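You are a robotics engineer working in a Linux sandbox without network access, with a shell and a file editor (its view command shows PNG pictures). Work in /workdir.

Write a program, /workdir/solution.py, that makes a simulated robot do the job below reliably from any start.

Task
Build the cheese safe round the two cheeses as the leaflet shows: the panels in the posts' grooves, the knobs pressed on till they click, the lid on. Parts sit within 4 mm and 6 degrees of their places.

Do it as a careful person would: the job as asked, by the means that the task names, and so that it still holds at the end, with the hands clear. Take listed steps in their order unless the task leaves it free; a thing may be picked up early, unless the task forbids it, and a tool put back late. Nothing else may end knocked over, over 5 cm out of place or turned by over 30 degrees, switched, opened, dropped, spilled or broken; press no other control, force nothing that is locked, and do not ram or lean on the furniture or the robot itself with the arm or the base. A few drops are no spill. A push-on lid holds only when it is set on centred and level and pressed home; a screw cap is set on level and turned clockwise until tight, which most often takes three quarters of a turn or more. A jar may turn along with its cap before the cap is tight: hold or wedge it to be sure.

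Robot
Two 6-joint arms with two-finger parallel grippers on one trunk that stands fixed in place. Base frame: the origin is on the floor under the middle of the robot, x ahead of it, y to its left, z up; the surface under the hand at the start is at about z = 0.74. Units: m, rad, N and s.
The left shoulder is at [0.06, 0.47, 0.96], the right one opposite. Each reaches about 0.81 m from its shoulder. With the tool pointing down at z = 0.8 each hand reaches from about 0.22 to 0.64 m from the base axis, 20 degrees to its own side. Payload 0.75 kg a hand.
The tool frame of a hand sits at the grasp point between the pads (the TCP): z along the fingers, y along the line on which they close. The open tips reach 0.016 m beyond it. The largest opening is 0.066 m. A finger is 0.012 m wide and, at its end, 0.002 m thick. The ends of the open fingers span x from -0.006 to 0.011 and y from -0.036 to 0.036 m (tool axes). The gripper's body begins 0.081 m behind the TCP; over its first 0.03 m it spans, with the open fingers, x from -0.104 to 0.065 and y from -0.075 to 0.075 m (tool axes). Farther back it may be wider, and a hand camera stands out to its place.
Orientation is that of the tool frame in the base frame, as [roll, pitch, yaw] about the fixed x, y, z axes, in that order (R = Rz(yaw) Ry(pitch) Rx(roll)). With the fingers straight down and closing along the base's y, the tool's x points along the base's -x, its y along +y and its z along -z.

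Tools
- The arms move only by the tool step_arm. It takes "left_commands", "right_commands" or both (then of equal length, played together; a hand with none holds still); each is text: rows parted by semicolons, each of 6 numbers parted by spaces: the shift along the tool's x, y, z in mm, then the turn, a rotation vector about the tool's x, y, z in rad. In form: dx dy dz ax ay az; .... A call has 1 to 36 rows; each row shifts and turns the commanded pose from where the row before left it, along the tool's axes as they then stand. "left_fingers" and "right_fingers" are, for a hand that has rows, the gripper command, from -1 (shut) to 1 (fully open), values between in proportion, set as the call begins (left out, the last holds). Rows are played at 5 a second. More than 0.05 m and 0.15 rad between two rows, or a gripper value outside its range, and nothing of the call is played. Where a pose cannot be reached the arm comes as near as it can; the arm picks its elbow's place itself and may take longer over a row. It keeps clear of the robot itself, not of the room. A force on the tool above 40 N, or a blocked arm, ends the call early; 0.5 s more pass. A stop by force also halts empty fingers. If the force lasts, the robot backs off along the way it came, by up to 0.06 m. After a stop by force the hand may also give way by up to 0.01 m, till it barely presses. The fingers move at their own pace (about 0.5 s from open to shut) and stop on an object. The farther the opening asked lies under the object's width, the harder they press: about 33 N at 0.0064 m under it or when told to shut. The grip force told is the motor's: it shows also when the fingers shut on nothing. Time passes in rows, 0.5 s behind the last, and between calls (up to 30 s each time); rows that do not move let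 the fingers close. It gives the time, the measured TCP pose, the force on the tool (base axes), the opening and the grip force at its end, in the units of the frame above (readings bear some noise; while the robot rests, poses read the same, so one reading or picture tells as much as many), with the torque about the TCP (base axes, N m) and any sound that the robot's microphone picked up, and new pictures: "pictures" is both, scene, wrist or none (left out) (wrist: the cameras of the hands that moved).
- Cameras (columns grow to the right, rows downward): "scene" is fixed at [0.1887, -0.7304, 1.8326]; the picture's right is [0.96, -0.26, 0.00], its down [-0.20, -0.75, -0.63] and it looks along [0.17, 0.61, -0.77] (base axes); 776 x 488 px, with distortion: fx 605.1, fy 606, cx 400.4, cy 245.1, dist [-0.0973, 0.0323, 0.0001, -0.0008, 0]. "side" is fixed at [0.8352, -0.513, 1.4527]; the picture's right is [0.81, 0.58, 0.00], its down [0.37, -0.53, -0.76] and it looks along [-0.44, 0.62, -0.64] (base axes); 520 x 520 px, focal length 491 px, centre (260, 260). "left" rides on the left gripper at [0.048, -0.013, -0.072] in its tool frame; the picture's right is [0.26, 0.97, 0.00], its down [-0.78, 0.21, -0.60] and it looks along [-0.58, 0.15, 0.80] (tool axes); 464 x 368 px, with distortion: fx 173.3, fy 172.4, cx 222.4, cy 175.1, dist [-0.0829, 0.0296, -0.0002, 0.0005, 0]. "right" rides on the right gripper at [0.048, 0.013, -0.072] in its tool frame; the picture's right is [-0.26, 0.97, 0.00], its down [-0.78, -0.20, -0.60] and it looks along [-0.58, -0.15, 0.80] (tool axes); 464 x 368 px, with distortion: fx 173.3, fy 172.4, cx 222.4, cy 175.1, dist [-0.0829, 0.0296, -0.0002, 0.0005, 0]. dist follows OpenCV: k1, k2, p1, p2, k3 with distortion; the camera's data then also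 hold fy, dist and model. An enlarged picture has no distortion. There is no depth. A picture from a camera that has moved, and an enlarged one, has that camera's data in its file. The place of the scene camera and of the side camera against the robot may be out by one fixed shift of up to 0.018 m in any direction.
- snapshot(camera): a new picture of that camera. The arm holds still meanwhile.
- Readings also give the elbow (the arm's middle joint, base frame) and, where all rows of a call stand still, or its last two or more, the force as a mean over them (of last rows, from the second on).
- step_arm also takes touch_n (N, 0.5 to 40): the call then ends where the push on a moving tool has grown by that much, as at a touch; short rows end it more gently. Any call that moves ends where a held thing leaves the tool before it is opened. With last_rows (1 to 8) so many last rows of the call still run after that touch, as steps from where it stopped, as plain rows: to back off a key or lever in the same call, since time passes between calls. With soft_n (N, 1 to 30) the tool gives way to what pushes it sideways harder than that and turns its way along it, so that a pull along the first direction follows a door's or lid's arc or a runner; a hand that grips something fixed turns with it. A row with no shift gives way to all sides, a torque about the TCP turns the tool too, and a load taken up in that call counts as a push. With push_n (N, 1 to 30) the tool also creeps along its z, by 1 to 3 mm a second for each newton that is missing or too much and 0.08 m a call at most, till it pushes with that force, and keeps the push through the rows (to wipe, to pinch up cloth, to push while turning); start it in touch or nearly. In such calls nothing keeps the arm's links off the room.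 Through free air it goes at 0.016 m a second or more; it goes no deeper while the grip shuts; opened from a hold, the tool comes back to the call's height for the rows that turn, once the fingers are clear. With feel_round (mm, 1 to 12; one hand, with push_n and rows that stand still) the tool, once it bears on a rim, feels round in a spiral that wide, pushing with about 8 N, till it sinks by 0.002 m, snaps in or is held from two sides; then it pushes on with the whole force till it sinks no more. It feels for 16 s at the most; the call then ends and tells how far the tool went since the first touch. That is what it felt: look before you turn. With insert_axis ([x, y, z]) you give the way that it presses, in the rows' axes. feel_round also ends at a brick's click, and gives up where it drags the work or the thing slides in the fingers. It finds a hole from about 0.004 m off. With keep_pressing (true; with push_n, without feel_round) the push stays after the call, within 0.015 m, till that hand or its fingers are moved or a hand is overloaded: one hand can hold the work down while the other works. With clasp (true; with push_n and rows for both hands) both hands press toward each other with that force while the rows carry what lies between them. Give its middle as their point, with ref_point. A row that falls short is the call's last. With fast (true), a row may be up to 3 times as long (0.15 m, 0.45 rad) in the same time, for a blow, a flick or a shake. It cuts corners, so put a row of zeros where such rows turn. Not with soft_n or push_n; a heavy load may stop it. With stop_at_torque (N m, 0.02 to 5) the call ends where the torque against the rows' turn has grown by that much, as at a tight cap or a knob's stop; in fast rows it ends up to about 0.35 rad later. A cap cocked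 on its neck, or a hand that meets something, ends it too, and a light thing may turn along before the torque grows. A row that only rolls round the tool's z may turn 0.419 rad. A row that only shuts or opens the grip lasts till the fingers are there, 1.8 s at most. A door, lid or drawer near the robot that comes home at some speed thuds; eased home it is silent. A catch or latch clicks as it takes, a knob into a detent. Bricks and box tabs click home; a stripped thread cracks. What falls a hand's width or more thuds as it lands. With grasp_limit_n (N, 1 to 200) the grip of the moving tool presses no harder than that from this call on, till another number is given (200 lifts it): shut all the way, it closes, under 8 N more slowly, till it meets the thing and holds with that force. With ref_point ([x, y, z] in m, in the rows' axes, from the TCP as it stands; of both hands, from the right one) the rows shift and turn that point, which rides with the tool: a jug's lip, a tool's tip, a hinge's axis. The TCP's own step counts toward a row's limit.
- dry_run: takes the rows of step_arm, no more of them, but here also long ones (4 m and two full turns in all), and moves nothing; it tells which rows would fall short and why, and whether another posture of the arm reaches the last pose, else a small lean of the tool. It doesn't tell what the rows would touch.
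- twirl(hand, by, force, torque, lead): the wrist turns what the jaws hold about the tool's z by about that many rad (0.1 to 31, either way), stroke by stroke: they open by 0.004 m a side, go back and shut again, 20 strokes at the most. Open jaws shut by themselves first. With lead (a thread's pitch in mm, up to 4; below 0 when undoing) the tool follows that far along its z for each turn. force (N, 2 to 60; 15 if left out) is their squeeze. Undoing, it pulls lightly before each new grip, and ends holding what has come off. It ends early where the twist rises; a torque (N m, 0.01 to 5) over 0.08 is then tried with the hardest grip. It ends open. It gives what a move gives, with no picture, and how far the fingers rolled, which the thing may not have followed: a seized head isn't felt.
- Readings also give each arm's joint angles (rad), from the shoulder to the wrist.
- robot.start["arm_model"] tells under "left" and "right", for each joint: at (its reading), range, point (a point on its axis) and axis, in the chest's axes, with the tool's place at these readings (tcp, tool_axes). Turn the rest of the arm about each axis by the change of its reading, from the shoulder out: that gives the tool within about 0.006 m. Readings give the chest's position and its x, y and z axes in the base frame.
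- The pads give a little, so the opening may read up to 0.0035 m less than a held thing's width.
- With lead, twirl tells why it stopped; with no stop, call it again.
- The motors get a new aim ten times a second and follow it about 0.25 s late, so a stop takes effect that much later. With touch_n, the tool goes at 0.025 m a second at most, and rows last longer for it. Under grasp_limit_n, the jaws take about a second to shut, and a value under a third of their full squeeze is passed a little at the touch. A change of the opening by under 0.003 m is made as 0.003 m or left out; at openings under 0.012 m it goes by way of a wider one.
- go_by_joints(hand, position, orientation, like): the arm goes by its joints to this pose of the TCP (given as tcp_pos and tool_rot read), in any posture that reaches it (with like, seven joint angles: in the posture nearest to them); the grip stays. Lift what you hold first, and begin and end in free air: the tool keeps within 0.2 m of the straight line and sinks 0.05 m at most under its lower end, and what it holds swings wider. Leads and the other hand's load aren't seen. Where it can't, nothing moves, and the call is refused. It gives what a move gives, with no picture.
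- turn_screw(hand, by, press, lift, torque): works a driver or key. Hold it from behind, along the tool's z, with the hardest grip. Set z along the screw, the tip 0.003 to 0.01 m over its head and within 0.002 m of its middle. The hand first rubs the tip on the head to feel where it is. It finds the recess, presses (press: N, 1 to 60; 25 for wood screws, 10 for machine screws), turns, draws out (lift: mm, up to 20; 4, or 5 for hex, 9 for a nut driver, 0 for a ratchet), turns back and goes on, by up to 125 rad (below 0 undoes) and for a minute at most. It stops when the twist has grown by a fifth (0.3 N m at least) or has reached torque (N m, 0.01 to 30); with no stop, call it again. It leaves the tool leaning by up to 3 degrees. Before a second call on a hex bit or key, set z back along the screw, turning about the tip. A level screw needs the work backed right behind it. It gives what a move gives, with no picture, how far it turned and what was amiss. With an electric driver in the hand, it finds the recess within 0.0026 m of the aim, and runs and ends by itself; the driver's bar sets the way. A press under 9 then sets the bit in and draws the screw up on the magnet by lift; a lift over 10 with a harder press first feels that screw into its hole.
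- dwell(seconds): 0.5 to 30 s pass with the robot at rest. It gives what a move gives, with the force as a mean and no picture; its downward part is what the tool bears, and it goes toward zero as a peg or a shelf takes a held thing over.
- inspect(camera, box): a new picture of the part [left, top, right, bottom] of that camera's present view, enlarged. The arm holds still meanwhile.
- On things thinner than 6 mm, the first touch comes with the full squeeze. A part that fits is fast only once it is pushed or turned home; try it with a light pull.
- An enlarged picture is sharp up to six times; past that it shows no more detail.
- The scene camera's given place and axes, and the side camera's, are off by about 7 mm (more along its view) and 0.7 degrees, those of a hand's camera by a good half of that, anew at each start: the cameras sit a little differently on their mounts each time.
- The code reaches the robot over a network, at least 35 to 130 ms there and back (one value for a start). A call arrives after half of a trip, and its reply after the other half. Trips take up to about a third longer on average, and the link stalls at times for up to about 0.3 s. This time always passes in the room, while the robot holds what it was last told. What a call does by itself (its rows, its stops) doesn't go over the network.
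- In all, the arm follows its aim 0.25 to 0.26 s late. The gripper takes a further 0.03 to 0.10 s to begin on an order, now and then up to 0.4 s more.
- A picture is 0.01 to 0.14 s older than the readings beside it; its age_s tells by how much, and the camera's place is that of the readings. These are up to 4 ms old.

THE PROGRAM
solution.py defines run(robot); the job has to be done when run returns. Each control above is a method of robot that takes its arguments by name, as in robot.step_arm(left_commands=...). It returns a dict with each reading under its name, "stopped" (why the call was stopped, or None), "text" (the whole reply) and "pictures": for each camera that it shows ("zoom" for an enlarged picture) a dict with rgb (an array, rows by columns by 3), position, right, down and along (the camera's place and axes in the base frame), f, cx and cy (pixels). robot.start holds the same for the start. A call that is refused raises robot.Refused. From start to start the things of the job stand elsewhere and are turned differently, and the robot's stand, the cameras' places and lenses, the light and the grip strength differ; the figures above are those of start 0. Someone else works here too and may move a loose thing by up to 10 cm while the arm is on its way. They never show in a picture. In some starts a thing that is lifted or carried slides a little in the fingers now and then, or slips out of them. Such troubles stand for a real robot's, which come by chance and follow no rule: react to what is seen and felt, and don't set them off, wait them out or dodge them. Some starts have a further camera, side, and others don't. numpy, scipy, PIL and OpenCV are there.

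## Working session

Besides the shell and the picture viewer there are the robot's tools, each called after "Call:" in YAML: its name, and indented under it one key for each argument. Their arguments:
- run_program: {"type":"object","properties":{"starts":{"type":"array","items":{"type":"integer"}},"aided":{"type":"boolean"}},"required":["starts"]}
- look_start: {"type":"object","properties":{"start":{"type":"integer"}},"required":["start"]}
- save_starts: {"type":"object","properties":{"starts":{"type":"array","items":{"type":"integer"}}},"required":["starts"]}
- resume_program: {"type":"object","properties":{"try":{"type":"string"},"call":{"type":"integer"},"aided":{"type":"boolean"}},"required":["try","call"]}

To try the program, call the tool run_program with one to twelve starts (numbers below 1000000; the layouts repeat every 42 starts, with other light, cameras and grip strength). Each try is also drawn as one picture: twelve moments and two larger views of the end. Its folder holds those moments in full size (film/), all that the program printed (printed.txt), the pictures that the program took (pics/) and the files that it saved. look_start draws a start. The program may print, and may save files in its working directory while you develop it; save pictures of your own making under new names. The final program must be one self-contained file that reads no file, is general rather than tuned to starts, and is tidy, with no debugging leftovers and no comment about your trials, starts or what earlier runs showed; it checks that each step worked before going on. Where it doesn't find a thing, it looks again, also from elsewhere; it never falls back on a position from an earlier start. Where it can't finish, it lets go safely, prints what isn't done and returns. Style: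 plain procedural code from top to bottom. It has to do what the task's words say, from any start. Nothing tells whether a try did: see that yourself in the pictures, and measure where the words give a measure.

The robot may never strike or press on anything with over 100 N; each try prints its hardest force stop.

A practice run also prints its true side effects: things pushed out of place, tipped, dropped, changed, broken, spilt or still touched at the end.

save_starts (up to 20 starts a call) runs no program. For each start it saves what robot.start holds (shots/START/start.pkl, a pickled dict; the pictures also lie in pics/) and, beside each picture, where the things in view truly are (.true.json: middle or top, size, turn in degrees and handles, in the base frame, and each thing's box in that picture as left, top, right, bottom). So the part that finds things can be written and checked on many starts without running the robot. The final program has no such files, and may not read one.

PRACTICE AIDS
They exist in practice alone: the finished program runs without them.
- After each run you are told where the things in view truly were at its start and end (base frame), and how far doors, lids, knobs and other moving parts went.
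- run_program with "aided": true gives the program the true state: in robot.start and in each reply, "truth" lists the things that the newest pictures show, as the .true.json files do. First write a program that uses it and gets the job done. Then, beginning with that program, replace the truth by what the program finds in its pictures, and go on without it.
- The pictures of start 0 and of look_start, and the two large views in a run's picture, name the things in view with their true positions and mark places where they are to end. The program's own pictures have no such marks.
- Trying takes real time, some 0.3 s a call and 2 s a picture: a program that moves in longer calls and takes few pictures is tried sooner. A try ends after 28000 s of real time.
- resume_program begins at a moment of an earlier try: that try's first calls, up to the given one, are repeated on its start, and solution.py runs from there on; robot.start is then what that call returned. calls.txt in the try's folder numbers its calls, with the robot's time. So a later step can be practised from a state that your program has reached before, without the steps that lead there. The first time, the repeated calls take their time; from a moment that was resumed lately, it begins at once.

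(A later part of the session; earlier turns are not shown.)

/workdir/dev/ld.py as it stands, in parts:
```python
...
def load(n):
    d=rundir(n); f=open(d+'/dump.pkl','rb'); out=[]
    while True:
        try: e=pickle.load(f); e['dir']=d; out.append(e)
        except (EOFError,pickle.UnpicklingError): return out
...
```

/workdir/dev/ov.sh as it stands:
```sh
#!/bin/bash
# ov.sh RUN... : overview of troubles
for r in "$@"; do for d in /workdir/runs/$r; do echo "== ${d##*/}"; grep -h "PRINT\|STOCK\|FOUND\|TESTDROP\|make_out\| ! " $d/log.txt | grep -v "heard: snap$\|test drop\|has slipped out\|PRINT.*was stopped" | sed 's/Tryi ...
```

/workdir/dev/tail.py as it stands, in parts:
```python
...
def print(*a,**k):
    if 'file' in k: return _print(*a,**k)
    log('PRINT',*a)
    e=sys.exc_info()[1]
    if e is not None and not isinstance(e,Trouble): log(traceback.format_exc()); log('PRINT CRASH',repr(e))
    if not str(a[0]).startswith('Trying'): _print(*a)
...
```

Call:
run_program:
  starts: [248,219,220,221,222,223,224,225,226,227]

```text
start 248: the program ran to its end; ended at 1699 s after 1400 calls; force stops 0; side effects: none; picture: runs/031_start248/film.png
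truly, at the start (base frame, m): cheese safe base middle [0.505, 0.118, 0.754], turned -93.0 degrees; grooved corner post middle [0.341, 0.474, 0.823], turned -85.0 degrees; grooved corner post middle [0.346, 0.418, 0.823], turned -175.0 degrees; grooved corner post middle [0.35, 0.362, 0.823], turned -175.0 degrees; grooved corner post middle [0.355, 0.306, 0.823], turned 5.0 degrees; gauze panel middle [0.331, -0.133, 0.802], turned -91.0 degrees; gauze panel middle [0.373, -0.133, 0.802], turned -91.0 degrees; gauze panel middle [0.415, -0.134, 0.802], turned -91.0 degrees; gauze panel middle [0.457, -0.135, 0.802], turned -91.0 degrees; small clay saucer middle [0.395, 0.621, 0.75], turned 102.0 degrees; small hard cheese middle [0.323, -0.328, 0.762], turned -175.0 degrees; small clay saucer middle [0.499, 0.57, 0.75], turned 18.0 degrees; small hard cheese middle [0.548, -0.291, 0.762], turned -104.0 degrees; top frame middle [0.516, 0.346, 0.746], turned -94.0 degrees; green safe lid middle [0.611, -0.137, 0.758], turned -92.0 degrees; red corner knob middle [0.346, 0.225, 0.751], turned 118.0 degrees
truly, at the end (base frame, m): cheese safe base middle [0.501, 0.324, 0.754], turned -86.0 degrees; grooved corner post middle [0.579, 0.415, 0.829], turned -176.0 degrees; grooved corner post middle [0.592, 0.245, 0.829], turned 94.0 degrees; grooved corner post middle [0.41, 0.402, 0.829], turned -86.0 degrees; grooved corner post middle [0.422, 0.233, 0.829], turned 4.0 degrees; gauze panel middle [0.494, 0.408, 0.825], turned 4.0 degrees; gauze panel middle [0.586, 0.33, 0.825], turned -86.0 degrees; gauze panel middle [0.416, 0.317, 0.825], turned -86.0 degrees; gauze panel middle [0.507, 0.239, 0.825], turned 4.0 degrees; small clay saucer middle [0.468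, 0.351, 0.76], turned 76.0 degrees; small hard cheese middle [0.534, 0.294, 0.777], turned -60.0 degrees; small clay saucer middle [0.533, 0.294, 0.76], turned -48.0 degrees; small hard cheese middle [0.469, 0.352, 0.777], turned -108.0 degrees; top frame middle [0.502, 0.324, 0.89], turned -86.0 degrees; green safe lid middle [0.501, 0.323, 0.907], turned -86.0 degrees; red corner knob middle [0.579, 0.415, 0.907], turned -39.0 degrees
The cheese safe is built.

start 219: the program ran to its end; ended at 1871 s after 1552 calls; force stops 0; side effects: none; picture: runs/031_start219/film.png
truly, at the start (base frame, m): cheese safe base middle [0.474, 0.161, 0.754], turned -90.0 degrees; grooved corner post middle [0.378, 0.473, 0.823], turned -95.0 degrees; grooved corner post middle [0.373, 0.417, 0.823], turned 175.0 degrees; grooved corner post middle [0.368, 0.362, 0.823], turned 175.0 degrees; grooved corner post middle [0.363, 0.306, 0.823], turned -5.0 degrees; gauze panel middle [0.343, -0.094, 0.802], turned -88.0 degrees; gauze panel middle [0.385, -0.092, 0.802], turned -88.0 degrees; gauze panel middle [0.427, -0.091, 0.802], turned -88.0 degrees; gauze panel middle [0.469, -0.09, 0.802], turned -88.0 degrees; small clay saucer middle [0.36, 0.669, 0.75], turned -118.0 degrees; small hard cheese middle [0.344, -0.264, 0.762], turned 146.0 degrees; small clay saucer middle [0.472, 0.581, 0.75], turned -163.0 degrees; small hard cheese middle [0.528, -0.28, 0.762], turned 46.0 degrees; top frame middle [0.579, 0.398, 0.746], turned -92.0 degrees; green safe lid middle [0.591, -0.046, 0.758], turned 101.0 degrees; red corner knob middle [0.341, 0.251, 0.751], turned -91.0 degrees
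truly, at the end (base frame, m): cheese safe base middle [0.513, 0.349, 0.754], turned -95.0 degrees; grooved corner post middle [0.605, 0.426, 0.829], turned 175.0 degrees; grooved corner post middle [0.59, 0.257, 0.829], turned 85.0 degrees; grooved corner post middle [0.436, 0.441, 0.829], turned -95.0 degrees; grooved corner post middle [0.421, 0.272, 0.829], turned -5.0 degrees; gauze panel middle [0.52, 0.434, 0.825], turned -5.0 degrees; gauze panel middle [0.505, 0.265, 0.825], turned -5.0 degrees; gauze panel middle [0.429, 0.356, 0.825], turned -95.0 degrees; small clay saucer middle [0.484, 0.384, 0.76], turned -153.0 degrees; small hard cheese middle [0.484, 0.383, 0.777], turned 130.0 degrees; small clay saucer middle [0.541, 0.315, 0.76], turned 139.0 degrees; small hard cheese middle [0.542, 0.316, 0.777], turned 25.0 degrees; top frame middle [0.514, 0.349, 0.89], turned 175.0 degrees; green safe lid middle [0.515, 0.35, 0.907], turned 85.0 degrees; red corner knob middle [0.591, 0.257, 0.907], turned 135.0 degrees; red corner knob middle [0.605, 0.426, 0.907], turned -47.0 degrees
The cheese safe is built.

start 220: the program ran to its end; ended at 16 s after 4 calls; force stops 0; side effects: none; picture: runs/031_start220/film.png
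truly, at the start (base frame, m): cheese safe base middle [0.502, 0.203, 0.754], turned -89.0 degrees; grooved corner post middle [0.366, 0.53, 0.823], turned -84.0 degrees; grooved corner post middle [0.371, 0.474, 0.823], turned -174.0 degrees; grooved corner post middle [0.377, 0.418, 0.823], turned -174.0 degrees; grooved corner post middle [0.383, 0.363, 0.823], turned 6.0 degrees; gauze panel middle [0.338, -0.028, 0.802], turned -83.0 degrees; gauze panel middle [0.38, -0.023, 0.802], turned -83.0 degrees; gauze panel middle [0.422, -0.017, 0.802], turned -83.0 degrees; gauze panel middle [0.463, -0.012, 0.802], turned -83.0 degrees; small clay saucer middle [0.342, 0.717, 0.75], turned -12.0 degrees; small hard cheese middle [0.41, -0.223, 0.762], turned 138.0 degrees; small clay saucer middle [0.588, 0.729, 0.75], turned -146.0 degrees; small hard cheese middle [0.633, -0.147, 0.762], turned 149.0 degrees; top frame middle [0.531, 0.49, 0.746], turned -93.0 degrees; green safe lid middle [0.581, -0.023, 0.758], turned -91.0 degrees; red corner knob middle [0.294, 0.532, 0.751], turned 157.0 degrees
truly, at the end (base frame, m): cheese safe base middle [0.502, 0.203, 0.754], turned -89.0 degrees; grooved corner post middle [0.366, 0.53, 0.823], turned -84.0 degrees; grooved corner post middle [0.371, 0.474, 0.823], turned -174.0 degrees; grooved corner post middle [0.377, 0.418, 0.823], turned -174.0 degrees; grooved corner post middle [0.383, 0.363, 0.823], turned 6.0 degrees; gauze panel middle [0.338, -0.028, 0.802], turned -83.0 degrees; gauze panel middle [0.38, -0.023, 0.802], turned -83.0 degrees; gauze panel middle [0.422, -0.017, 0.802], turned -83.0 degrees; gauze panel middle [0.463, -0.012, 0.802], turned -83.0 degrees; small clay saucer middle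 [0.342, 0.717, 0.75], turned -12.0 degrees; small hard cheese middle [0.41, -0.223, 0.762], turned 138.0 degrees; small clay saucer middle [0.588, 0.729, 0.75], turned -146.0 degrees; small hard cheese middle [0.633, -0.147, 0.762], turned 149.0 degrees; top frame middle [0.531, 0.49, 0.746], turned -93.0 degrees; green safe lid middle [0.581, -0.023, 0.758], turned -91.0 degrees; red corner knob middle [0.294, 0.532, 0.751], turned 157.0 degrees
Giving up: 'NoneType' object is not subscriptable.
Not done: 2 of 2 saucers not in place; 2 of 2 cheeses not in place; 4 of 4 posts not in place; 4 of 4 panels not in place; 1 of 1 frames not in place; 4 of 4 knobs not in place; 1 of 1 lids not in place.

start 221: the program ran to its end; ended at 1921 s after 1534 calls; force stops 0; side effects: none; picture: runs/031_start221/film.png
truly, at the start (base frame, m): cheese safe base middle [0.492, 0.036, 0.754], turned -81.0 degrees; grooved corner post middle [0.331, 0.415, 0.823], turned -88.0 degrees; grooved corner post middle [0.333, 0.359, 0.823], turned -178.0 degrees; grooved corner post middle [0.334, 0.303, 0.823], turned -178.0 degrees; grooved corner post middle [0.336, 0.247, 0.823], turned 2.0 degrees; gauze panel middle [0.33, -0.221, 0.802], turned -90.0 degrees; gauze panel middle [0.372, -0.221, 0.802], turned -90.0 degrees; gauze panel middle [0.414, -0.221, 0.802], turned -90.0 degrees; gauze panel middle [0.456, -0.222, 0.802], turned -90.0 degrees; small clay saucer middle [0.576, 0.478, 0.75], turned -11.0 degrees; small hard cheese middle [0.347, -0.45, 0.762], turned -174.0 degrees; small clay saucer middle [0.45, 0.472, 0.75], turned 167.0 degrees; small hard cheese middle [0.625, -0.345, 0.762], turned 71.0 degrees; top frame middle [0.526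, 0.277, 0.746], turned -95.0 degrees; green safe lid middle [0.574, -0.174, 0.758], turned -88.0 degrees; red corner knob middle [0.336, 0.162, 0.751], turned -128.0 degrees
truly, at the end (base frame, m): cheese safe base middle [0.491, 0.245, 0.754], turned -88.0 degrees; grooved corner post middle [0.573, 0.332, 0.829], turned -178.0 degrees; grooved corner post middle [0.579, 0.162, 0.829], turned 92.0 degrees; grooved corner post middle [0.403, 0.326, 0.829], turned -88.0 degrees; grooved corner post middle [0.409, 0.157, 0.829], turned 2.0 degrees; gauze panel middle [0.576, 0.247, 0.825], turned 92.0 degrees; gauze panel middle [0.406, 0.241, 0.825], turned -88.0 degrees; gauze panel middle [0.493, 0.159, 0.825], turned 2.0 degrees; gauze panel middle [0.488, 0.329, 0.825], turned 2.0 degrees; small clay saucer middle [0.522, 0.214, 0.76], turned -4.0 degrees; small hard cheese middle [0.461, 0.275, 0.777], turned -83.0 degrees; small clay saucer middle [0.461, 0.274, 0.76], turned 113.0 degrees; small hard cheese middle [0.523, 0.214, 0.777], turned 161.0 degrees; top frame middle [0.491, 0.245, 0.89], turned -88.0 degrees; green safe lid middle [0.49, 0.245, 0.907], turned -88.0 degrees; red corner knob middle [0.579, 0.162, 0.907], turned 81.0 degrees
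The cheese safe is built.

start 222: the program ran to its end; ended at 1779 s after 1484 calls; force stops 0; side effects: none; picture: runs/031_start222/film.png
truly, at the start (base frame, m): cheese safe base middle [0.495, 0.095, 0.754], turned 87.0 degrees; grooved corner post middle [0.28, 0.438, 0.823], turned -88.0 degrees; grooved corner post middle [0.281, 0.382, 0.823], turned -178.0 degrees; grooved corner post middle [0.283, 0.326, 0.823], turned -178.0 degrees; grooved corner post middle [0.285, 0.27, 0.823], turned 2.0 degrees; gauze panel middle [0.285, -0.14, 0.802], turned -85.0 degrees; gauze panel middle [0.327, -0.137, 0.802], turned -85.0 degrees; gauze panel middle [0.369, -0.133, 0.802], turned -85.0 degrees; gauze panel middle [0.41, -0.13, 0.802], turned -85.0 degrees; small clay saucer middle [0.316, 0.559, 0.75], turned 106.0 degrees; small hard cheese middle [0.508, -0.247, 0.762], turned -68.0 degrees; small clay saucer middle [0.543, 0.526, 0.75], turned 24.0 degrees; small hard cheese middle [0.404, -0.281, 0.762], turned 97.0 degrees; top frame middle [0.502, 0.326, 0.746], turned -175.0 degrees; green safe lid middle [0.539, -0.12, 0.758], turned -87.0 degrees; red corner knob middle [0.35, 0.176, 0.751], turned 34.0 degrees
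truly, at the end (base frame, m): cheese safe base middle [0.469, 0.278, 0.754], turned 92.0 degrees; grooved corner post middle [0.557, 0.196, 0.829], turned 92.0 degrees; grooved corner post middle [0.55, 0.367, 0.829], turned -177.0 degrees; grooved corner post middle [0.38, 0.359, 0.829], turned -87.0 degrees; grooved corner post middle [0.387, 0.189, 0.829], turned 2.0 degrees; gauze panel middle [0.466, 0.363, 0.825], turned 3.0 degrees; gauze panel middle [0.472, 0.193, 0.825], turned 3.0 degrees; gauze panel middle [0.554, 0.282, 0.825], turned -88.0 degrees; gauze panel middle [0.384, 0.274, 0.825], turned -88.0 degrees; small clay saucer middle [0.437, 0.309, 0.76], turned 20.0 degrees; small hard cheese middle [0.5, 0.249, 0.777], turned -98.0 degrees; small clay saucer middle [0.5, 0.248, 0.76], turned 12.0 degrees; small hard cheese middle [0.436, 0.308, 0.777], turned 109.0 degrees; top frame middle [0.469, 0.277, 0.89], turned -178.0 degrees; green safe lid middle [0.469, 0.276, 0.907], turned -88.0 degrees; red corner knob middle [0.557, 0.196, 0.907], turned 9.0 degrees
The cheese safe is built.

start 223: the program ran to its end; ended at 1963 s after 1485 calls; force stops 0; side effects: none; picture: runs/031_start223/film.png
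truly, at the start (base frame, m): cheese safe base middle [0.487, 0.106, 0.754], turned -90.0 degrees; grooved corner post middle [0.368, 0.444, 0.823], turned -95.0 degrees; grooved corner post middle [0.363, 0.388, 0.823], turned 175.0 degrees; grooved corner post middle [0.358, 0.332, 0.823], turned 175.0 degrees; grooved corner post middle [0.353, 0.276, 0.823], turned -5.0 degrees; gauze panel middle [0.329, -0.119, 0.802], turned -91.0 degrees; gauze panel middle [0.371, -0.12, 0.802], turned -91.0 degrees; gauze panel middle [0.413, -0.121, 0.802], turned -91.0 degrees; gauze panel middle [0.455, -0.121, 0.802], turned -91.0 degrees; small clay saucer middle [0.444, 0.622, 0.75], turned 122.0 degrees; small hard cheese middle [0.51, -0.298, 0.762], turned -170.0 degrees; small clay saucer middle [0.65, 0.547, 0.75], turned 91.0 degrees; small hard cheese middle [0.426, -0.393, 0.762], turned 124.0 degrees; top frame middle [0.537, 0.338, 0.746], turned -91.0 degrees; green safe lid middle [0.586, -0.146, 0.758], turned -87.0 degrees; red corner knob middle [0.353, 0.134, 0.751], turned 127.0 degrees
truly, at the end (base frame, m): cheese safe base middle [0.501, 0.354, 0.754], turned -95.0 degrees; grooved corner post middle [0.579, 0.262, 0.829], turned 85.0 degrees; grooved corner post middle [0.594, 0.431, 0.829], turned 175.0 degrees; grooved corner post middle [0.424, 0.446, 0.829], turned -95.0 degrees; grooved corner post middle [0.409, 0.277, 0.829], turned -4.0 degrees; gauze panel middle [0.417, 0.361, 0.825], turned -95.0 degrees; gauze panel middle [0.493, 0.269, 0.825], turned -5.0 degrees; gauze panel middle [0.587, 0.347, 0.825], turned -95.0 degrees; gauze panel middle [0.509, 0.439, 0.825], turned -5.0 degrees; small clay saucer middle [0.528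, 0.32, 0.76], turned 84.0 degrees; small hard cheese middle [0.53, 0.32, 0.777], turned -119.0 degrees; small clay saucer middle [0.473, 0.387, 0.76], turned 137.0 degrees; small hard cheese middle [0.473, 0.388, 0.777], turned -88.0 degrees; top frame middle [0.502, 0.354, 0.89], turned -95.0 degrees; green safe lid middle [0.502, 0.353, 0.907], turned -95.0 degrees; red corner knob middle [0.409, 0.277, 0.907], turned 143.0 degrees
The cheese safe is built.

start 224: the program ran to its end; ended at 1865 s after 1499 calls; force stops 0; side effects: none; picture: runs/031_start224/film.png
truly, at the start (base frame, m): cheese safe base middle [0.498, 0.003, 0.754], turned -91.0 degrees; grooved corner post middle [0.334, 0.363, 0.823], turned -92.0 degrees; grooved corner post middle [0.332, 0.307, 0.823], turned 178.0 degrees; grooved corner post middle [0.33, 0.251, 0.823], turned 178.0 degrees; grooved corner post middle [0.328, 0.196, 0.823], turned -2.0 degrees; gauze panel middle [0.324, -0.222, 0.802], turned -94.0 degrees; gauze panel middle [0.366, -0.225, 0.802], turned -94.0 degrees; gauze panel middle [0.408, -0.228, 0.802], turned -94.0 degrees; gauze panel middle [0.45, -0.231, 0.802], turned -94.0 degrees; small clay saucer middle [0.424, 0.543, 0.75], turned 3.0 degrees; small hard cheese middle [0.604, -0.446, 0.762], turned -116.0 degrees; small clay saucer middle [0.537, 0.461, 0.75], turned 119.0 degrees; small hard cheese middle [0.405, -0.406, 0.762], turned 40.0 degrees; top frame middle [0.545, 0.246, 0.746], turned 5.0 degrees; green safe lid middle [0.587, -0.252, 0.758], turned -112.0 degrees; red corner knob middle [0.35, 0.049, 0.751], turned 99.0 degrees
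truly, at the end (base frame, m): cheese safe base middle [0.478, 0.292, 0.754], turned -92.0 degrees; grooved corner post middle [0.56, 0.204, 0.829], turned 88.0 degrees; grooved corner post middle [0.566, 0.374, 0.829], turned 178.0 degrees; grooved corner post middle [0.396, 0.38, 0.829], turned -92.0 degrees; grooved corner post middle [0.39, 0.21, 0.829], turned -2.0 degrees; gauze panel middle [0.563, 0.289, 0.825], turned -92.0 degrees; gauze panel middle [0.393, 0.295, 0.825], turned -92.0 degrees; gauze panel middle [0.474, 0.207, 0.825], turned -2.0 degrees; gauze panel middle [0.481, 0.377, 0.825], turned -2.0 degrees; small hard cheese middle [0.448, 0.324, 0.777], turned -27.0 degrees; small hard cheese middle [0.506, 0.26, 0.777], turned 128.0 degrees; top frame middle [0.477, 0.292, 0.89], turned -2.0 degrees; green safe lid middle [0.477, 0.291, 0.907], turned -92.0 degrees; red corner knob middle [0.39, 0.21, 0.907], turned 102.0 degrees; red corner knob middle [0.395, 0.38, 0.907], turned -114.0 degrees; red corner knob middle [0.56, 0.204, 0.907], turned 21.0 degrees
The cheese safe is built.

start 225: the program ran to its end; ended at 1564 s after 1292 calls; force stops 0; side effects: none; picture: runs/031_start225/film.png
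truly, at the start (base frame, m): cheese safe base middle [0.489, 0.056, 0.754], turned -91.0 degrees; grooved corner post middle [0.367, 0.377, 0.823], turned -88.0 degrees; grooved corner post middle [0.369, 0.321, 0.823], turned -178.0 degrees; grooved corner post middle [0.371, 0.265, 0.823], turned -178.0 degrees; grooved corner post middle [0.373, 0.21, 0.823], turned 2.0 degrees; gauze panel middle [0.309, -0.177, 0.802], turned -87.0 degrees; gauze panel middle [0.35, -0.175, 0.802], turned -87.0 degrees; gauze panel middle [0.392, -0.173, 0.802], turned -87.0 degrees; gauze panel middle [0.434, -0.171, 0.802], turned -87.0 degrees; small clay saucer middle [0.368, 0.532, 0.75], turned -162.0 degrees; small hard cheese middle [0.412, -0.402, 0.762], turned 87.0 degrees; small clay saucer middle [0.624, 0.487, 0.75], turned 127.0 degrees; small hard cheese middle [0.532, -0.298, 0.762], turned 30.0 degrees; top frame middle [0.525, 0.286, 0.746], turned -89.0 degrees; green safe lid middle [0.688, -0.255, 0.758], turned -5.0 degrees; red corner knob middle [0.623, -0.011, 0.751], turned 159.0 degrees
truly, at the end (base frame, m): cheese safe base middle [0.516, 0.371, 0.754], turned -75.0 degrees; grooved corner post middle [0.621, 0.312, 0.829], turned 105.0 degrees; grooved corner post middle [0.575, 0.475, 0.829], turned -164.0 degrees; grooved corner post middle [0.412, 0.43, 0.829], turned -75.0 degrees; grooved corner post middle [0.457, 0.266, 0.829], turned 15.0 degrees; gauze panel middle [0.598, 0.394, 0.825], turned -74.0 degrees; gauze panel middle [0.435, 0.348, 0.825], turned -75.0 degrees; gauze panel middle [0.539, 0.289, 0.825], turned 16.0 degrees; gauze panel middle [0.494, 0.453, 0.825], turned 15.0 degrees; small clay saucer middle [0.479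, 0.392, 0.76], turned 123.0 degrees; small hard cheese middle [0.478, 0.392, 0.777], turned 172.0 degrees; small clay saucer middle [0.553, 0.349, 0.76], turned 148.0 degrees; small hard cheese middle [0.555, 0.349, 0.777], turned 95.0 degrees; top frame middle [0.517, 0.371, 0.89], turned -75.0 degrees; green safe lid middle [0.688, -0.255, 0.758], turned -5.0 degrees; red corner knob middle [0.623, -0.011, 0.751], turned 159.0 degrees
Giving up: no way to bring a knob into place.
Not done: 1 of 4 knobs not in place; 1 of 1 lids not in place.

start 226: the program ran to its end; ended at 1653 s after 1344 calls; force stops 0; side effects: none; picture: runs/031_start226/film.png
truly, at the start (base frame, m): cheese safe base middle [0.497, 0.151, 0.754], turned -91.0 degrees; grooved corner post middle [0.315, 0.464, 0.823], turned -83.0 degrees; grooved corner post middle [0.322, 0.408, 0.823], turned -173.0 degrees; grooved corner post middle [0.329, 0.352, 0.823], turned -173.0 degrees; grooved corner post middle [0.336, 0.297, 0.823], turned 7.0 degrees; gauze panel middle [0.333, -0.08, 0.802], turned -83.0 degrees; gauze panel middle [0.375, -0.075, 0.802], turned -83.0 degrees; gauze panel middle [0.416, -0.069, 0.802], turned -83.0 degrees; gauze panel middle [0.458, -0.064, 0.802], turned -83.0 degrees; small clay saucer middle [0.389, 0.62, 0.75], turned -89.0 degrees; small hard cheese middle [0.333, -0.234, 0.762], turned 177.0 degrees; small clay saucer middle [0.66, 0.562, 0.75], turned -154.0 degrees; small hard cheese middle [0.349, -0.317, 0.762], turned 170.0 degrees; top frame middle [0.533, 0.385, 0.746], turned -89.0 degrees; green safe lid middle [0.584, -0.201, 0.758], turned 89.0 degrees; red corner knob middle [0.311, 0.219, 0.751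], turned 80.0 degrees
truly, at the end (base frame, m): cheese safe base middle [0.475, 0.347, 0.754], turned -84.0 degrees; grooved corner post middle [0.55, 0.44, 0.829], turned -174.0 degrees; grooved corner post middle [0.569, 0.272, 0.829], turned 96.0 degrees; grooved corner post middle [0.381, 0.422, 0.829], turned -84.0 degrees; grooved corner post middle [0.4, 0.253, 0.829], turned 6.0 degrees; gauze panel middle [0.466, 0.431, 0.825], turned 6.0 degrees; gauze panel middle [0.484, 0.262, 0.825], turned 6.0 degrees; gauze panel middle [0.559, 0.356, 0.825], turned -84.0 degrees; gauze panel middle [0.391, 0.337, 0.825], turned -84.0 degrees; small clay saucer middle [0.508, 0.319, 0.76], turned -114.0 degrees; small hard cheese middle [0.441, 0.374, 0.777], turned 174.0 degrees; small clay saucer middle [0.442, 0.375, 0.76], turned -78.0 degrees; small hard cheese middle [0.509, 0.318, 0.777], turned -73.0 degrees; top frame middle [0.475, 0.347, 0.89], turned -84.0 degrees; green safe lid middle [0.474, 0.346, 0.907], turned 96.0 degrees; red corner knob middle [0.55, 0.44, 0.907], turned -153.0 degrees
The cheese safe is built.

start 227: the program ran to its end; ended at 1945 s after 1533 calls; force stops 0; side effects: none; picture: runs/031_start227/film.png
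truly, at the start (base frame, m): cheese safe base middle [0.567, 0.141, 0.754], turned -87.0 degrees; grooved corner post middle [0.395, 0.469, 0.823], turned -90.0 degrees; grooved corner post middle [0.395, 0.413, 0.823], turned 180.0 degrees; grooved corner post middle [0.395, 0.357, 0.823], turned 180.0 degrees; grooved corner post middle [0.395, 0.301, 0.823], turned 0.0 degrees; gauze panel middle [0.383, -0.076, 0.802], turned -89.0 degrees; gauze panel middle [0.425, -0.075, 0.802], turned -89.0 degrees; gauze panel middle [0.467, -0.075, 0.802], turned -89.0 degrees; gauze panel middle [0.509, -0.074, 0.802], turned -89.0 degrees; small clay saucer middle [0.408, 0.604, 0.75], turned -166.0 degrees; small hard cheese middle [0.43, -0.318, 0.762], turned -2.0 degrees; small clay saucer middle [0.641, 0.653, 0.75], turned -26.0 degrees; small hard cheese middle [0.579, -0.038, 0.762], turned -2.0 degrees; top frame middle [0.596, 0.379, 0.746], turned -86.0 degrees; green safe lid middle [0.647, -0.193, 0.758], turned -73.0 degrees; red corner knob middle [0.461, 0.384, 0.751], turned -16.0 degrees
truly, at the end (base frame, m): cheese safe base middle [0.556, 0.382, 0.754], turned -71.0 degrees; grooved corner post middle [0.664, 0.329, 0.829], turned 108.0 degrees; grooved corner post middle [0.61, 0.49, 0.829], turned -162.0 degrees; grooved corner post middle [0.448, 0.436, 0.829], turned -72.0 degrees; grooved corner post middle [0.503, 0.275, 0.829], turned 19.0 degrees; gauze panel middle [0.529, 0.463, 0.825], turned 19.0 degrees; gauze panel middle [0.583, 0.302, 0.825], turned 19.0 degrees; gauze panel middle [0.637, 0.41, 0.825], turned -72.0 degrees; gauze panel middle [0.476, 0.356, 0.825], turned -71.0 degrees; small clay saucer middle [0.594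, 0.362, 0.76], turned -141.0 degrees; small hard cheese middle [0.595, 0.364, 0.777], turned 6.0 degrees; small clay saucer middle [0.517, 0.401, 0.76], turned 7.0 degrees; small hard cheese middle [0.517, 0.401, 0.777], turned -33.0 degrees; top frame middle [0.557, 0.382, 0.89], turned -72.0 degrees; green safe lid middle [0.556, 0.381, 0.907], turned 19.0 degrees; red corner knob middle [0.61, 0.49, 0.907], turned 100.0 degrees
The cheese safe is built.
```

```bash
cd /workdir
W=150 N=10 bash dev/ov.sh '031_*' | grep -v "make_out\|is built" | sed 's/askew /a/; s/ on None//; s/PRINT //; s/ TRUE None//'; head -30 runs/031_start220/log.txt | cut -c1-200; cat dev/src/60_calibrate.py
```

```text
== 031_start219
 358 534 STOCK moved [('cheese', array([ 452.6, -234.7, 741.9]))]
 358 534 the cheese has moved.
1071 1350 the panel does not go into its place.
== 031_start220
 1 1 Giving up: 'NoneType' object is not subscriptable.
 1 1 CRASH TypeError("'NoneType' object is not subscriptable")
 4 16 Not done: 2 of 2 saucers not in place; 2 of 2 cheeses not in place; 4 of 4 posts not in place; 4 of 4 panels not in place; 1 of 1 frames n
== 031_start221
== 031_start222
== 031_start223
 241 405 ! step_arm stopped in row 7 (left hand): the held thing left the tool
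 269 450 FOUND frame [525.3 318.6 745.5] lean 0 aFalse
 499 801 STOCK moved [('cheese', array([395. , 60.2, 741.2]))]
 499 801 the cheese has moved.
1077 1466 ! step_arm stopped in row 9 (left hand): the held thing left the tool
1105 1511 FOUND frame [476.9 618.2 746. ] lean 0 aFalse
== 031_start224
== 031_start225
1259 1551 no way to bring a knob into place.
1291 1551 Giving up: no way to bring a knob into place.
1292 1564 Not done: 1 of 4 knobs not in place; 1 of 1 lids not in place.
== 031_start226
== 031_start227
== 031_start248
   1    1 PRINT Giving up: 'NoneType' object is not subscriptable.
   1    1 Traceback (most recent call last):
  File "solution.py", line 2729, in run
    set_up(robot)
    ~~~~~~^^^^^^^
  File "solution.py", line 957, in set_up
    anchor(hand, joints_for(hand, shift(z=max(0.0, 1.04 - T[2, 3])) @ T, 0.2))
    ~~~~~~^^^^^^^^^^^^^^^^^^^^^^^^^^^^^^^^^^^^^^^^^^^^^^^^^^^^^^^^^^^^^^^^^^^^
  File "solution.py", line 776, in anchor
    T = links(hand, q)[2]
        ~~~~~^^^^^^^^^
  File "solution.py", line 321, in links
    upper = pose(rz(s * q[0]) @ ry(q[1]), SHOULDER[hand])
                        ~^^^
TypeError: 'NoneType' object is not subscriptable

   1    1 PRINT CRASH TypeError("'NoneType' object is not subscriptable")
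   4   16 PRINT Not done: 2 of 2 saucers not in place; 2 of 2 cheeses not in place; 4 of 4 posts not in place; 4 of 4 panels not in place; 1 of 1 frames not in place; 4 of 4 knobs not in place; 1 of 1
   4   16 ===== end cpu 1 wall 8
# ---------------------------------------------------------------- calibration

def box_shape(low, high):
    return make_shape([block(low, high) / MM], gap=1000), np.eye(4)


def set_up(robot):
    """Notes the start readings and the cameras, and brings both arms to known commands, clear of the table."""
    for state in (LINK, ARM, CAMERA, THINGS, ROOM):
        state.clear()
    LINK.update(robot=robot, heard='', site=None)
    for hand in HANDS:
        ARM[hand] = dict(cal=np.zeros(24), lag=np.zeros((2, 6)), held=None, grip=None)
    take_readings(robot.start)
    for name, picture in robot.start['pictures'].items():
        CAMERA[name] = dict(lens=lens_of(picture), pose=place_of(picture))
    for hand in HANDS:
        CAMERA[hand]['mount'] = inv(links(hand, ARM[hand]['q'])[2]) @ CAMERA[hand].pop('pose')
    ROOM.update(table=box_shape((0.2, -1, 0), (1.2, 1.2, TABLE)), stand=box_shape((-0.5, -1, 0), (0.18, 1, 0.85)),
                unknown=box_shape((0.2, -1, 0), (1.2, 1.2, TABLE + 0.19)), leaflet=box_shape((0.76, -0.3, 0), (1.2, 0.7, 1.3)))
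    for hand in HANDS:
        T = tool_at(hand)
        ARM[hand].update(command=T, aim=ARM[hand]['q'])
        anchor(hand, joints_for(hand, shift(z=max(0.0, 1.04 - T[2, 3])) @ T, 0.2))
    for hand in HANDS:
        travel(hand, PARK[hand], OPENING)


def gaze(eye, target, hand, roll, aside=0.0, ahead=0.14):
    """A tool pose with its camera at eye and the target in the part of the picture that the fingers leave free."""
    view = unit(target - eye)
    across = unit(np.cross(view, rz(roll)[:, 0]))
    R = np.array([np.cross(across, view), across, view]).T @ rz(np.pi) @ rx(aside) @ ry(ahead)
    return pose(R, eye - R @ eye_of(hand)[:3, 3])


def rough_places(wide, base):
    """Where the base at its known pose may appear in a whole view, if the camera is turned a little on its mount."""
    cuts, eye, turn = cuts_of([new_thing('base')]), wide['pose'][:3, 3], np.eye(4)
    free_of_robot(wide)
    for reach in (0.09, 0.04, 0.02):
        yaws = yaw_of(base) + np.linspace(-2.2, 2.2, 7) * max(reach, 0.04)
        place = search(cuts, [dict(wide, pose=inv(turn) @ wide['pose'])], around(base[:3, 3], reach), yaws)[0][1]
        known, found = unit(base[:3, 3] - eye), unit(place[:3, 3] + (0, 0, TABLE) - eye)
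        step = np.cross(known, found)
        step += known * (yaw_of(inv(base) @ place) - step[2]) * known[2]
        turn = turn @ shift(*eye) @ twist(np.r_[0, 0, 0, step]) @ shift(*-eye)
    return [turn @ base, base]


def fit_base(picture, starts, widths):
    """The best of the base's fits to a picture from several starts."""
    best = None
    for T in starts:
        fit = fit_edges([(SHAPE['base'], T)], [picture], T, [0.012] * 3 + [0.06] * 3, widths=widths)
        if best is None or fit['match'] * fit['colour'] > best['match'] * best['colour']:
            best = dict(fit, pose=fit['motion'] @ T)
        if best['match'] > 0.75:
            break
    return best


def rings_shown(base, picture):
    """How much greener than the floor inside them the picture shows the rings of a base at this pose."""
    red, green, _ = np.moveaxis(picture['rgb'] + 10.0, 2, 0)
    shades = []
    for radius in (33.5, 27):
        points = np.concatenate([circle(radius, 13, (a, a)) for a in (31, -31)]) * MM
        uv = pixels(picture['lens'], apply(inv(picture['pose']) @ base, points))
        u, v = np.clip(np.round(uv), 0, picture['lens']['size'] - 1).astype(int).T
        shades.append((green - red)[v, u] / (green + red)[v, u])
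    return np.clip(shades[0] - shades[1], -0.3, 0.3).mean()


def base_sighting(name, wide, starts):
    """Measures the base as a camera sees it, without trusting the camera's place."""
    T = fit_base(wide, starts, (5, 3.5, 2.5, 1.5, 1))['pose']
    close = take_picture(name, apply(T, SHAPE['base']['corners']), 12)
    if close is None:
        return None
    starts = [T] + starts + [T @ shift(*step) for step in 0.012 * BOX_SIDES]
    fit = fit_base(close, starts, (4, 2.5, 1.5, 1, 0.6, 0.4, 0.3, 0.3))
    if fit['match'] < 0.66 or fit['colour'] < 0.6 or fit['count'] < 150:
        return None
    if rings_shown(fit['pose'], close) < rings_shown(fit['pose'] @ turns(4)[1], close):
        return None
    spread = fit['spread'] + np.diag(np.repeat([0.3 * MM, 0.001], 3) ** 2)
    return dict(q=wide['q'], seen=inv(close['pose']) @ fit['pose'], weight=np.linalg.cholesky(inv(spread)).T)


def solve_calibration(hand, sightings, base, base_free):
    """Fits the arm's calibration, and if free the base's place, to the sightings.  Gives the base and the misfit."""
    spread = np.r_[CALIBRATION_SPREAD, np.array([0.05, 0.05, 0.3]) if base_free else np.full(3, 1e-6)]
    placed = lambda x: base @ pose(rz(x[26]), (x[24], x[25], 0))

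    def misfit(x):
        to_base, eye = inv(placed(x)), eye_of(hand, x[:24])
        return np.array([s['weight'] @ untwist(to_base @ tool_at(hand, s['q'], x[:24]) @ eye @ s['seen']) for s in sightings])

    x = least_squares(lambda x: np.r_[misfit(x).ravel(), x / spread], np.r_[ARM[hand]['cal'], 0, 0, 0],
                      loss='soft_l1', f_scale=2, x_scale=spread, max_nfev=15, ftol=1e-3).x
    ARM[hand]['cal'] = x[:24]
    return placed(x), float(np.median(norm(misfit(x))))


def calibration_views(hand, base, count, seed):
    """Joint vectors, as unlike each other as can be, from which the hand's camera sees the base."""
    random, scene, points, options = np.random.default_rng(seed), obstacles(hand), hand_points(OPENING), []
    for _ in range(3000):
        eye = random.uniform((0.2, base[1, 3] - 0.45, 1.04), (0.6, base[1, 3] + 0.4, 1.2))
        if unit(eye - base[:3, 3])[2] > 0.62 and len(options) < 150:
            T = gaze(eye, base[:3, 3], hand, *random.uniform((-np.pi, -0.45, 0.05), (np.pi, 0.45, 0.25)))
            q = joints_for(hand, T, -0.1)
            if q is not None and abs(q[3]) < 1.3 and T[2, 2] < -0.5 and room_at(hand, q, points, scene) > 0.025:
                options.append(q)
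    weight, chosen, ordered = np.array([2, 2, 2, 1.5, 1.5, 0.6]), [ARM[hand]['q']], [ARM[hand]['q']]
    while options and len(chosen) <= count:
        chosen.append(max(options, key=lambda q: norm((np.array(chosen) - q) * weight).min()))
    del chosen[0]
    while chosen:
        ordered.append(chosen.pop(int(np.argmin(norm(np.array(chosen) - ordered[-1])))))
    return ordered[1:]


def first_sight():
    """Looks for the base with the left hand's camera from one place after another."""
    for x, y, ahead in ((0.38, 0.16, 0.46), (0.34, 0.0, 0.46), (0.40, 0.34, 0.48), (0.30, -0.02, 0.44)):
        target = np.array([ahead, y - 0.04, TABLE])
        travel('left', gaze(np.array([x, y + 0.06, 1.16]), target, 'left', 0.0))
        rest('left')
        wide = take_picture('left')
        note_table_colour(wide)
        places = search(cuts_of([new_thing('base')]), [wide], around(target, 0.3), np.radians(np.arange(0, 90, 4)), 2, 0.1)
        for turn in turns(4)[:2]:
            sighting = base_sighting('left', wide, [place @ turn @ shift(z=TABLE) for _, place in places])
            if sighting:
                T = wide['pose'] @ sighting['seen']
                return sighting, pose(rz(yaw_of(T)), (T[0, 3], T[1, 3], TABLE))
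    raise Trouble('the base is not in sight')


def calibrate(seed):
    """Calibrates both arms and the fixed cameras against the base.  Gives its pose and the whole views taken."""
    for hand in HANDS:
        ARM[hand]['cal'] = np.zeros(24)
    sighting, base = first_sight()
    views = []
    for hand, sightings in (('left', [sighting]), ('right', [])):
        if sightings:
            base = solve_calibration(hand, sightings, base, True)[0]
        for q in calibration_views(hand, base, 11, seed):
            travel(hand, tool_at(hand, q))
            rest(hand)
            views.append(take_picture(hand))
            if 'white' not in CAMERA[hand]:
                note_table_colour(views[-1])
            sighting = base_sighting(hand, views[-1], rough_places(views[-1], base))
            if sighting:
                sightings.append(sighting)
                base, misfit = solve_calibration(hand, sightings, base, hand == 'left')
        park(hand)
        if len(sightings) < 6 or misfit > 8:
            raise Trouble('the %s arm could not be calibrated' % hand)
    for view in views:
        view['pose'] = camera_pose(view['name'], view['q'])
    for name in [name for name in CAMERA if name not in HANDS]:
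        wide = take_picture(name)
        note_table_colour(wide)
        sighting = base_sighting(name, wide, rough_places(wide, base))
        if sighting and norm(untwist(inv(wide['pose']) @ base @ inv(sighting['seen']))) < 0.07:
            wide['pose'] = CAMERA[name]['pose'] = base @ inv(sighting['seen'])
            views.append(wide)
        else:
            del CAMERA[name]
    return base, views
```

```bash
cd /workdir && cat dev/src/30_arm.py | sed -n 1,88p && cd dev && python - <<'E'
from ld import *
D=load('031_start220')
for e in D: print(e['tag'],e['call'],e.get('hand'),e.get('q'))
E
cat ../runs/031_start220/calls.txt | cut -c1-300
```

```text
# ---------------------------------------------------------------- arm model
# Joint vectors are in terms of the readings.  An arm's calibration turns them into true poses: it holds
# joint offsets (6), the camera's shift on the hand (6), the shoulder's shift (6) and each joint's sag (6).

TURN = {'left': -1.0, 'right': 1.0}
SHOULDER = {'left': np.array([0.06, 0.47, 0.96]), 'right': np.array([0.06, -0.47, 0.96])}
ELBOW_OUT, LINK_LENGTH, HAND_LENGTH = 0.05955, 0.3, 0.1998
JOINT_LOW = np.array([-1.7, -1.2, 0.42, -2.3, 0.15, -2.9])
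JOINT_HIGH = np.array([2.2, 1.14, 2.7, 2.3, 2.05, 2.9])
JOINT_END = np.array([3.0, 1.2, 3.0, 3.0, 2.17, 3.0])
CALIBRATION_SPREAD = np.r_[0.02, 0.01, 0.01, [0.05] * 3, 0.003, 0.003, 0.007, [0.005] * 3,
                           0.008, 0.008, 0.003, [0.004] * 3, 1e-5, 0.0005, 0.001, [0.003] * 3]
STIFFNESS = np.array([50, 265, 227, 12, 37, 10])    # N m / rad
OPENING = 0.066


def links(hand, q):
    """Poses of upper arm, forearm and tool of the ideal arm."""
    s = TURN[hand]
    upper = pose(rz(s * q[0]) @ ry(q[1]), SHOULDER[hand])
    fore = upper @ pose(ry(q[2]), (ELBOW_OUT, 0, LINK_LENGTH))
    R = rz(s * q[3]) @ ry(q[4]) @ rz(s * q[5])
    return upper, fore, fore @ pose(R, R[:, 2] * HAND_LENGTH + (0, 0, LINK_LENGTH))


def joint_axes(hand, q):
    """A point on each joint's axis, the axes, and the tool pose of the ideal arm."""
    s = TURN[hand]
    upper, fore, tool = links(hand, q)
    wrist = tool[:3, 3] - HAND_LENGTH * tool[:3, 2]
    points = np.array([upper[:3, 3], upper[:3, 3], fore[:3, 3], wrist, wrist, wrist])
    pitch = fore[:3, :3] @ rz(s * q[3])[:, 1]
    return points, np.array([(0, 0, s), upper[:3, 1], upper[:3, 1], s * fore[:3, 2], pitch, s * tool[:3, 2]]), tool


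def weight_torque(hand, q):
    points, axes, tool = joint_axes(hand, q)
    upper = points[1] + 0.7 * (points[2] - points[1])
    fore = (points[2] + points[3]) / 2
    palm = points[3] + 0.09 * tool[:3, 2] - 0.01 * tool[:3, 0]
    arm = 0.9 * (palm - points)
    arm[:3] += 0.8 * (fore - points[:3])
    arm[:2] += 0.8 * (upper - points[:2])
    return 9.81 * (axes[:, 1] * arm[:, 0] - axes[:, 0] * arm[:, 1])


def ideal_joints(hand, T):
    """Joints of the ideal arm (elbow up, wrist bent down) for a tool pose, or None out of reach."""
    s = TURN[hand]
    w = T[:3, 3] - HAND_LENGTH * T[:3, 2] - SHOULDER[hand]
    a, b, crook = np.hypot(ELBOW_OUT, LINK_LENGTH), LINK_LENGTH, np.arctan2(ELBOW_OUT, LINK_LENGTH)
    c = (w @ w - a * a - b * b) / (2 * a * b)
    if abs(c) > 1:
        return None
    heading, bend = np.arctan2(w[1], w[0]), np.arccos(c)
    rise = np.arctan2(np.hypot(w[0], w[1]), w[2]) - np.arctan2(b * np.sin(bend), a + b * c)
    M = (rz(heading) @ ry(rise + bend)).T @ T[:3, :3]
    return np.array([s * heading, rise - crook, bend + crook, s * np.arctan2(M[1, 2], M[0, 2]),
                     np.arccos(np.clip(M[2, 2], -1, 1)), s * np.arctan2(M[2, 1], -M[2, 0])])


def root_of(hand, cal):
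    return pose(None, SHOULDER[hand]) @ twist(cal[12:18]) @ pose(None, -SHOULDER[hand])


def tool_at(hand, q=None, cal=None):
    """The true tool pose at these joint readings (the present ones if left out)."""
    q = ARM[hand]['q'] if q is None else q
    cal = ARM[hand]['cal'] if cal is None else cal
    return root_of(hand, cal) @ links(hand, q + cal[:6] + cal[18:] * weight_torque(hand, q))[2]


def eye_of(hand, cal=None):
    """The hand camera's pose in the tool frame."""
    return CAMERA[hand]['mount'] @ twist((ARM[hand]['cal'] if cal is None else cal)[6:12])


def joints_for(hand, T, slack=0.0):
    """The joint readings that put the tool truly at T, or None beyond the joints' working range."""
    cal = ARM[hand]['cal']
    q = ideal_joints(hand, inv(root_of(hand, cal)) @ T)
    if q is None:
        return None
    q = q - cal[:6]
    q = q - cal[18:] * weight_torque(hand, q)
    return q if np.all(q > JOINT_LOW - slack) and np.all(q < np.minimum(JOINT_HIGH + slack, JOINT_END)) else None


step 2 left [-0.5  -0.58  2.03 -0.01  1.7  -0.2 ]
step 4 right [-0.55 -0.58  2.04  0.02  1.69 -0.25]
1 0.8 s go_by_joints
2 6.9 s step_arm
3 14.8 s step_arm
4 16.2 s step_arm
```

Call:
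save_starts:
  starts: [220,10,52,94,136,178]

```text
shots/220: start.pkl, pics/000_scene.true.json, pics/000_right.true.json, pics/000_left.true.json, pics/000_side.true.json
shots/10: start.pkl, pics/000_scene.true.json, pics/000_right.true.json, pics/000_left.true.json, pics/000_side.true.json
shots/52: start.pkl, pics/000_scene.true.json, pics/000_right.true.json, pics/000_left.true.json, pics/000_side.true.json
shots/94: start.pkl, pics/000_scene.true.json, pics/000_right.true.json, pics/000_left.true.json, pics/000_side.true.json
shots/136: start.pkl, pics/000_scene.true.json, pics/000_right.true.json, pics/000_left.true.json, pics/000_side.true.json
shots/178: start.pkl, pics/000_scene.true.json, pics/000_right.true.json, pics/000_left.true.json, pics/000_side.true.json
```

```bash
cd /workdir && python - <<'E'
import pickle,numpy as np
np.set_printoptions(precision=2,suppress=True,linewidth=200)
A=[]
for s in [220,10,52,94,136,178]+list(range(40)):
    d=pickle.load(open('shots/%d/start.pkl'%s,'rb')); k=[k for k in d if 'joint' in k]
    r=np.r_[d['left_tcp_pos'],d[k[0]],d['right_tcp_pos'],d[k[1]]]; A.append(r)
    if len(A)<=6: print(s,r)
A=np.array(A); print(k); print(A.min(0)); print(A.max(0))
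E
sed -n 89,119p dev/src/30_arm.py
```

```text
220 [ 0.34  0.24  1.06  0.68  0.01  0.    1.57  0.    1.57  0.68  0.35 -0.02  0.95  1.    0.73  0.    0.82  0.    1.61  0.99]
10 [ 0.34  0.24  1.02  0.68  0.01  0.    1.68  0.    1.46  0.68  0.35 -0.05  1.    0.97  0.59  0.    0.9   0.01  1.66  0.96]
52 [ 0.43  0.35  1.01  0.32  0.12  0.    1.6   0.    1.43  0.32  0.35 -0.06  0.99  0.96  0.55  0.    1.    0.    1.61  0.96]
94 [ 0.44  0.4   1.02  0.18  0.1   0.    1.58 -0.    1.48  0.18  0.29 -0.05  1.08  1.08  0.47  0.    0.84  0.    1.85  1.07]
136 [ 0.41  0.38  1.03  0.26  0.01  0.    1.66  0.    1.49  0.25  0.38 -0.63  0.94 -0.45  0.1   0.    1.85  0.    1.23 -0.45]
178 [ 0.44  0.38  1.02  0.23  0.12  0.    1.55 -0.    1.48  0.22  0.29 -0.03  1.07  1.09  0.56  0.    0.74  0.    1.86  1.09]
['left_joint angles', 'right_joint angles']
[ 0.27  0.08  0.98  0.18  0.    0.    1.02 -0.    1.33  0.18  0.26 -0.63  0.94 -0.45  0.    0.    0.7  -0.    1.23 -0.45]
[ 0.46  0.4   1.08  1.06  0.45  0.    1.73  0.    1.74  1.06  0.49 -0.02  1.08  1.09  0.73  0.    1.85  0.01  1.86  1.09]
def finger_shapes(T, width):
    mirror = pose(np.diag([1.0, -1.0, 1.0]))
    return [(FINGER, T @ shift(y=width / 2)), (FINGER, T @ mirror @ shift(y=width / 2))]


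def arm_shapes(hand):
    arm, T = ARM[hand], tool_at(hand)
    upper, fore, _ = links(hand, arm['q'])
    return finger_shapes(T, arm['width']) + [(PALM, T), (FOREARM, fore), (UPPER_ARM, upper)]


def read_tool(reply, hand):
    return pose(Rotation.from_euler('xyz', reply[hand + '_tool_rot']).as_matrix(), reply[hand + '_tcp_pos'])


def take_readings(reply):
    """Notes a reply.  The coarse joint readings are refined with the tool pose; held things move along."""
    LINK['reply'] = reply
    LINK['heard'] += str(reply.get('heard', ''))
    for hand in HANDS:
        q = np.delete(np.array(reply[hand + '_joint angles'], float), 2)
        points, axes, tool = joint_axes(hand, q)
        seen = read_tool(reply, hand)
        miss = np.r_[seen[:3, 3] - tool[:3, 3], untwist(seen @ inv(tool))[3:]]
        noise = np.repeat([0.15 * MM, 0.001], 3)
        J = np.c_[np.cross(axes, tool[:3, 3] - points), axes].T / noise[:, None]
        q += np.linalg.solve(J.T @ J + np.eye(6) / 0.0006 ** 2, J.T @ (miss / noise))
        ARM[hand].update(q=q, width=reply[hand + '_gripper_width'])
        if ARM[hand]['held']:
            ARM[hand]['held']['pose'] = tool_at(hand) @ ARM[hand]['grip']
    return reply
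```

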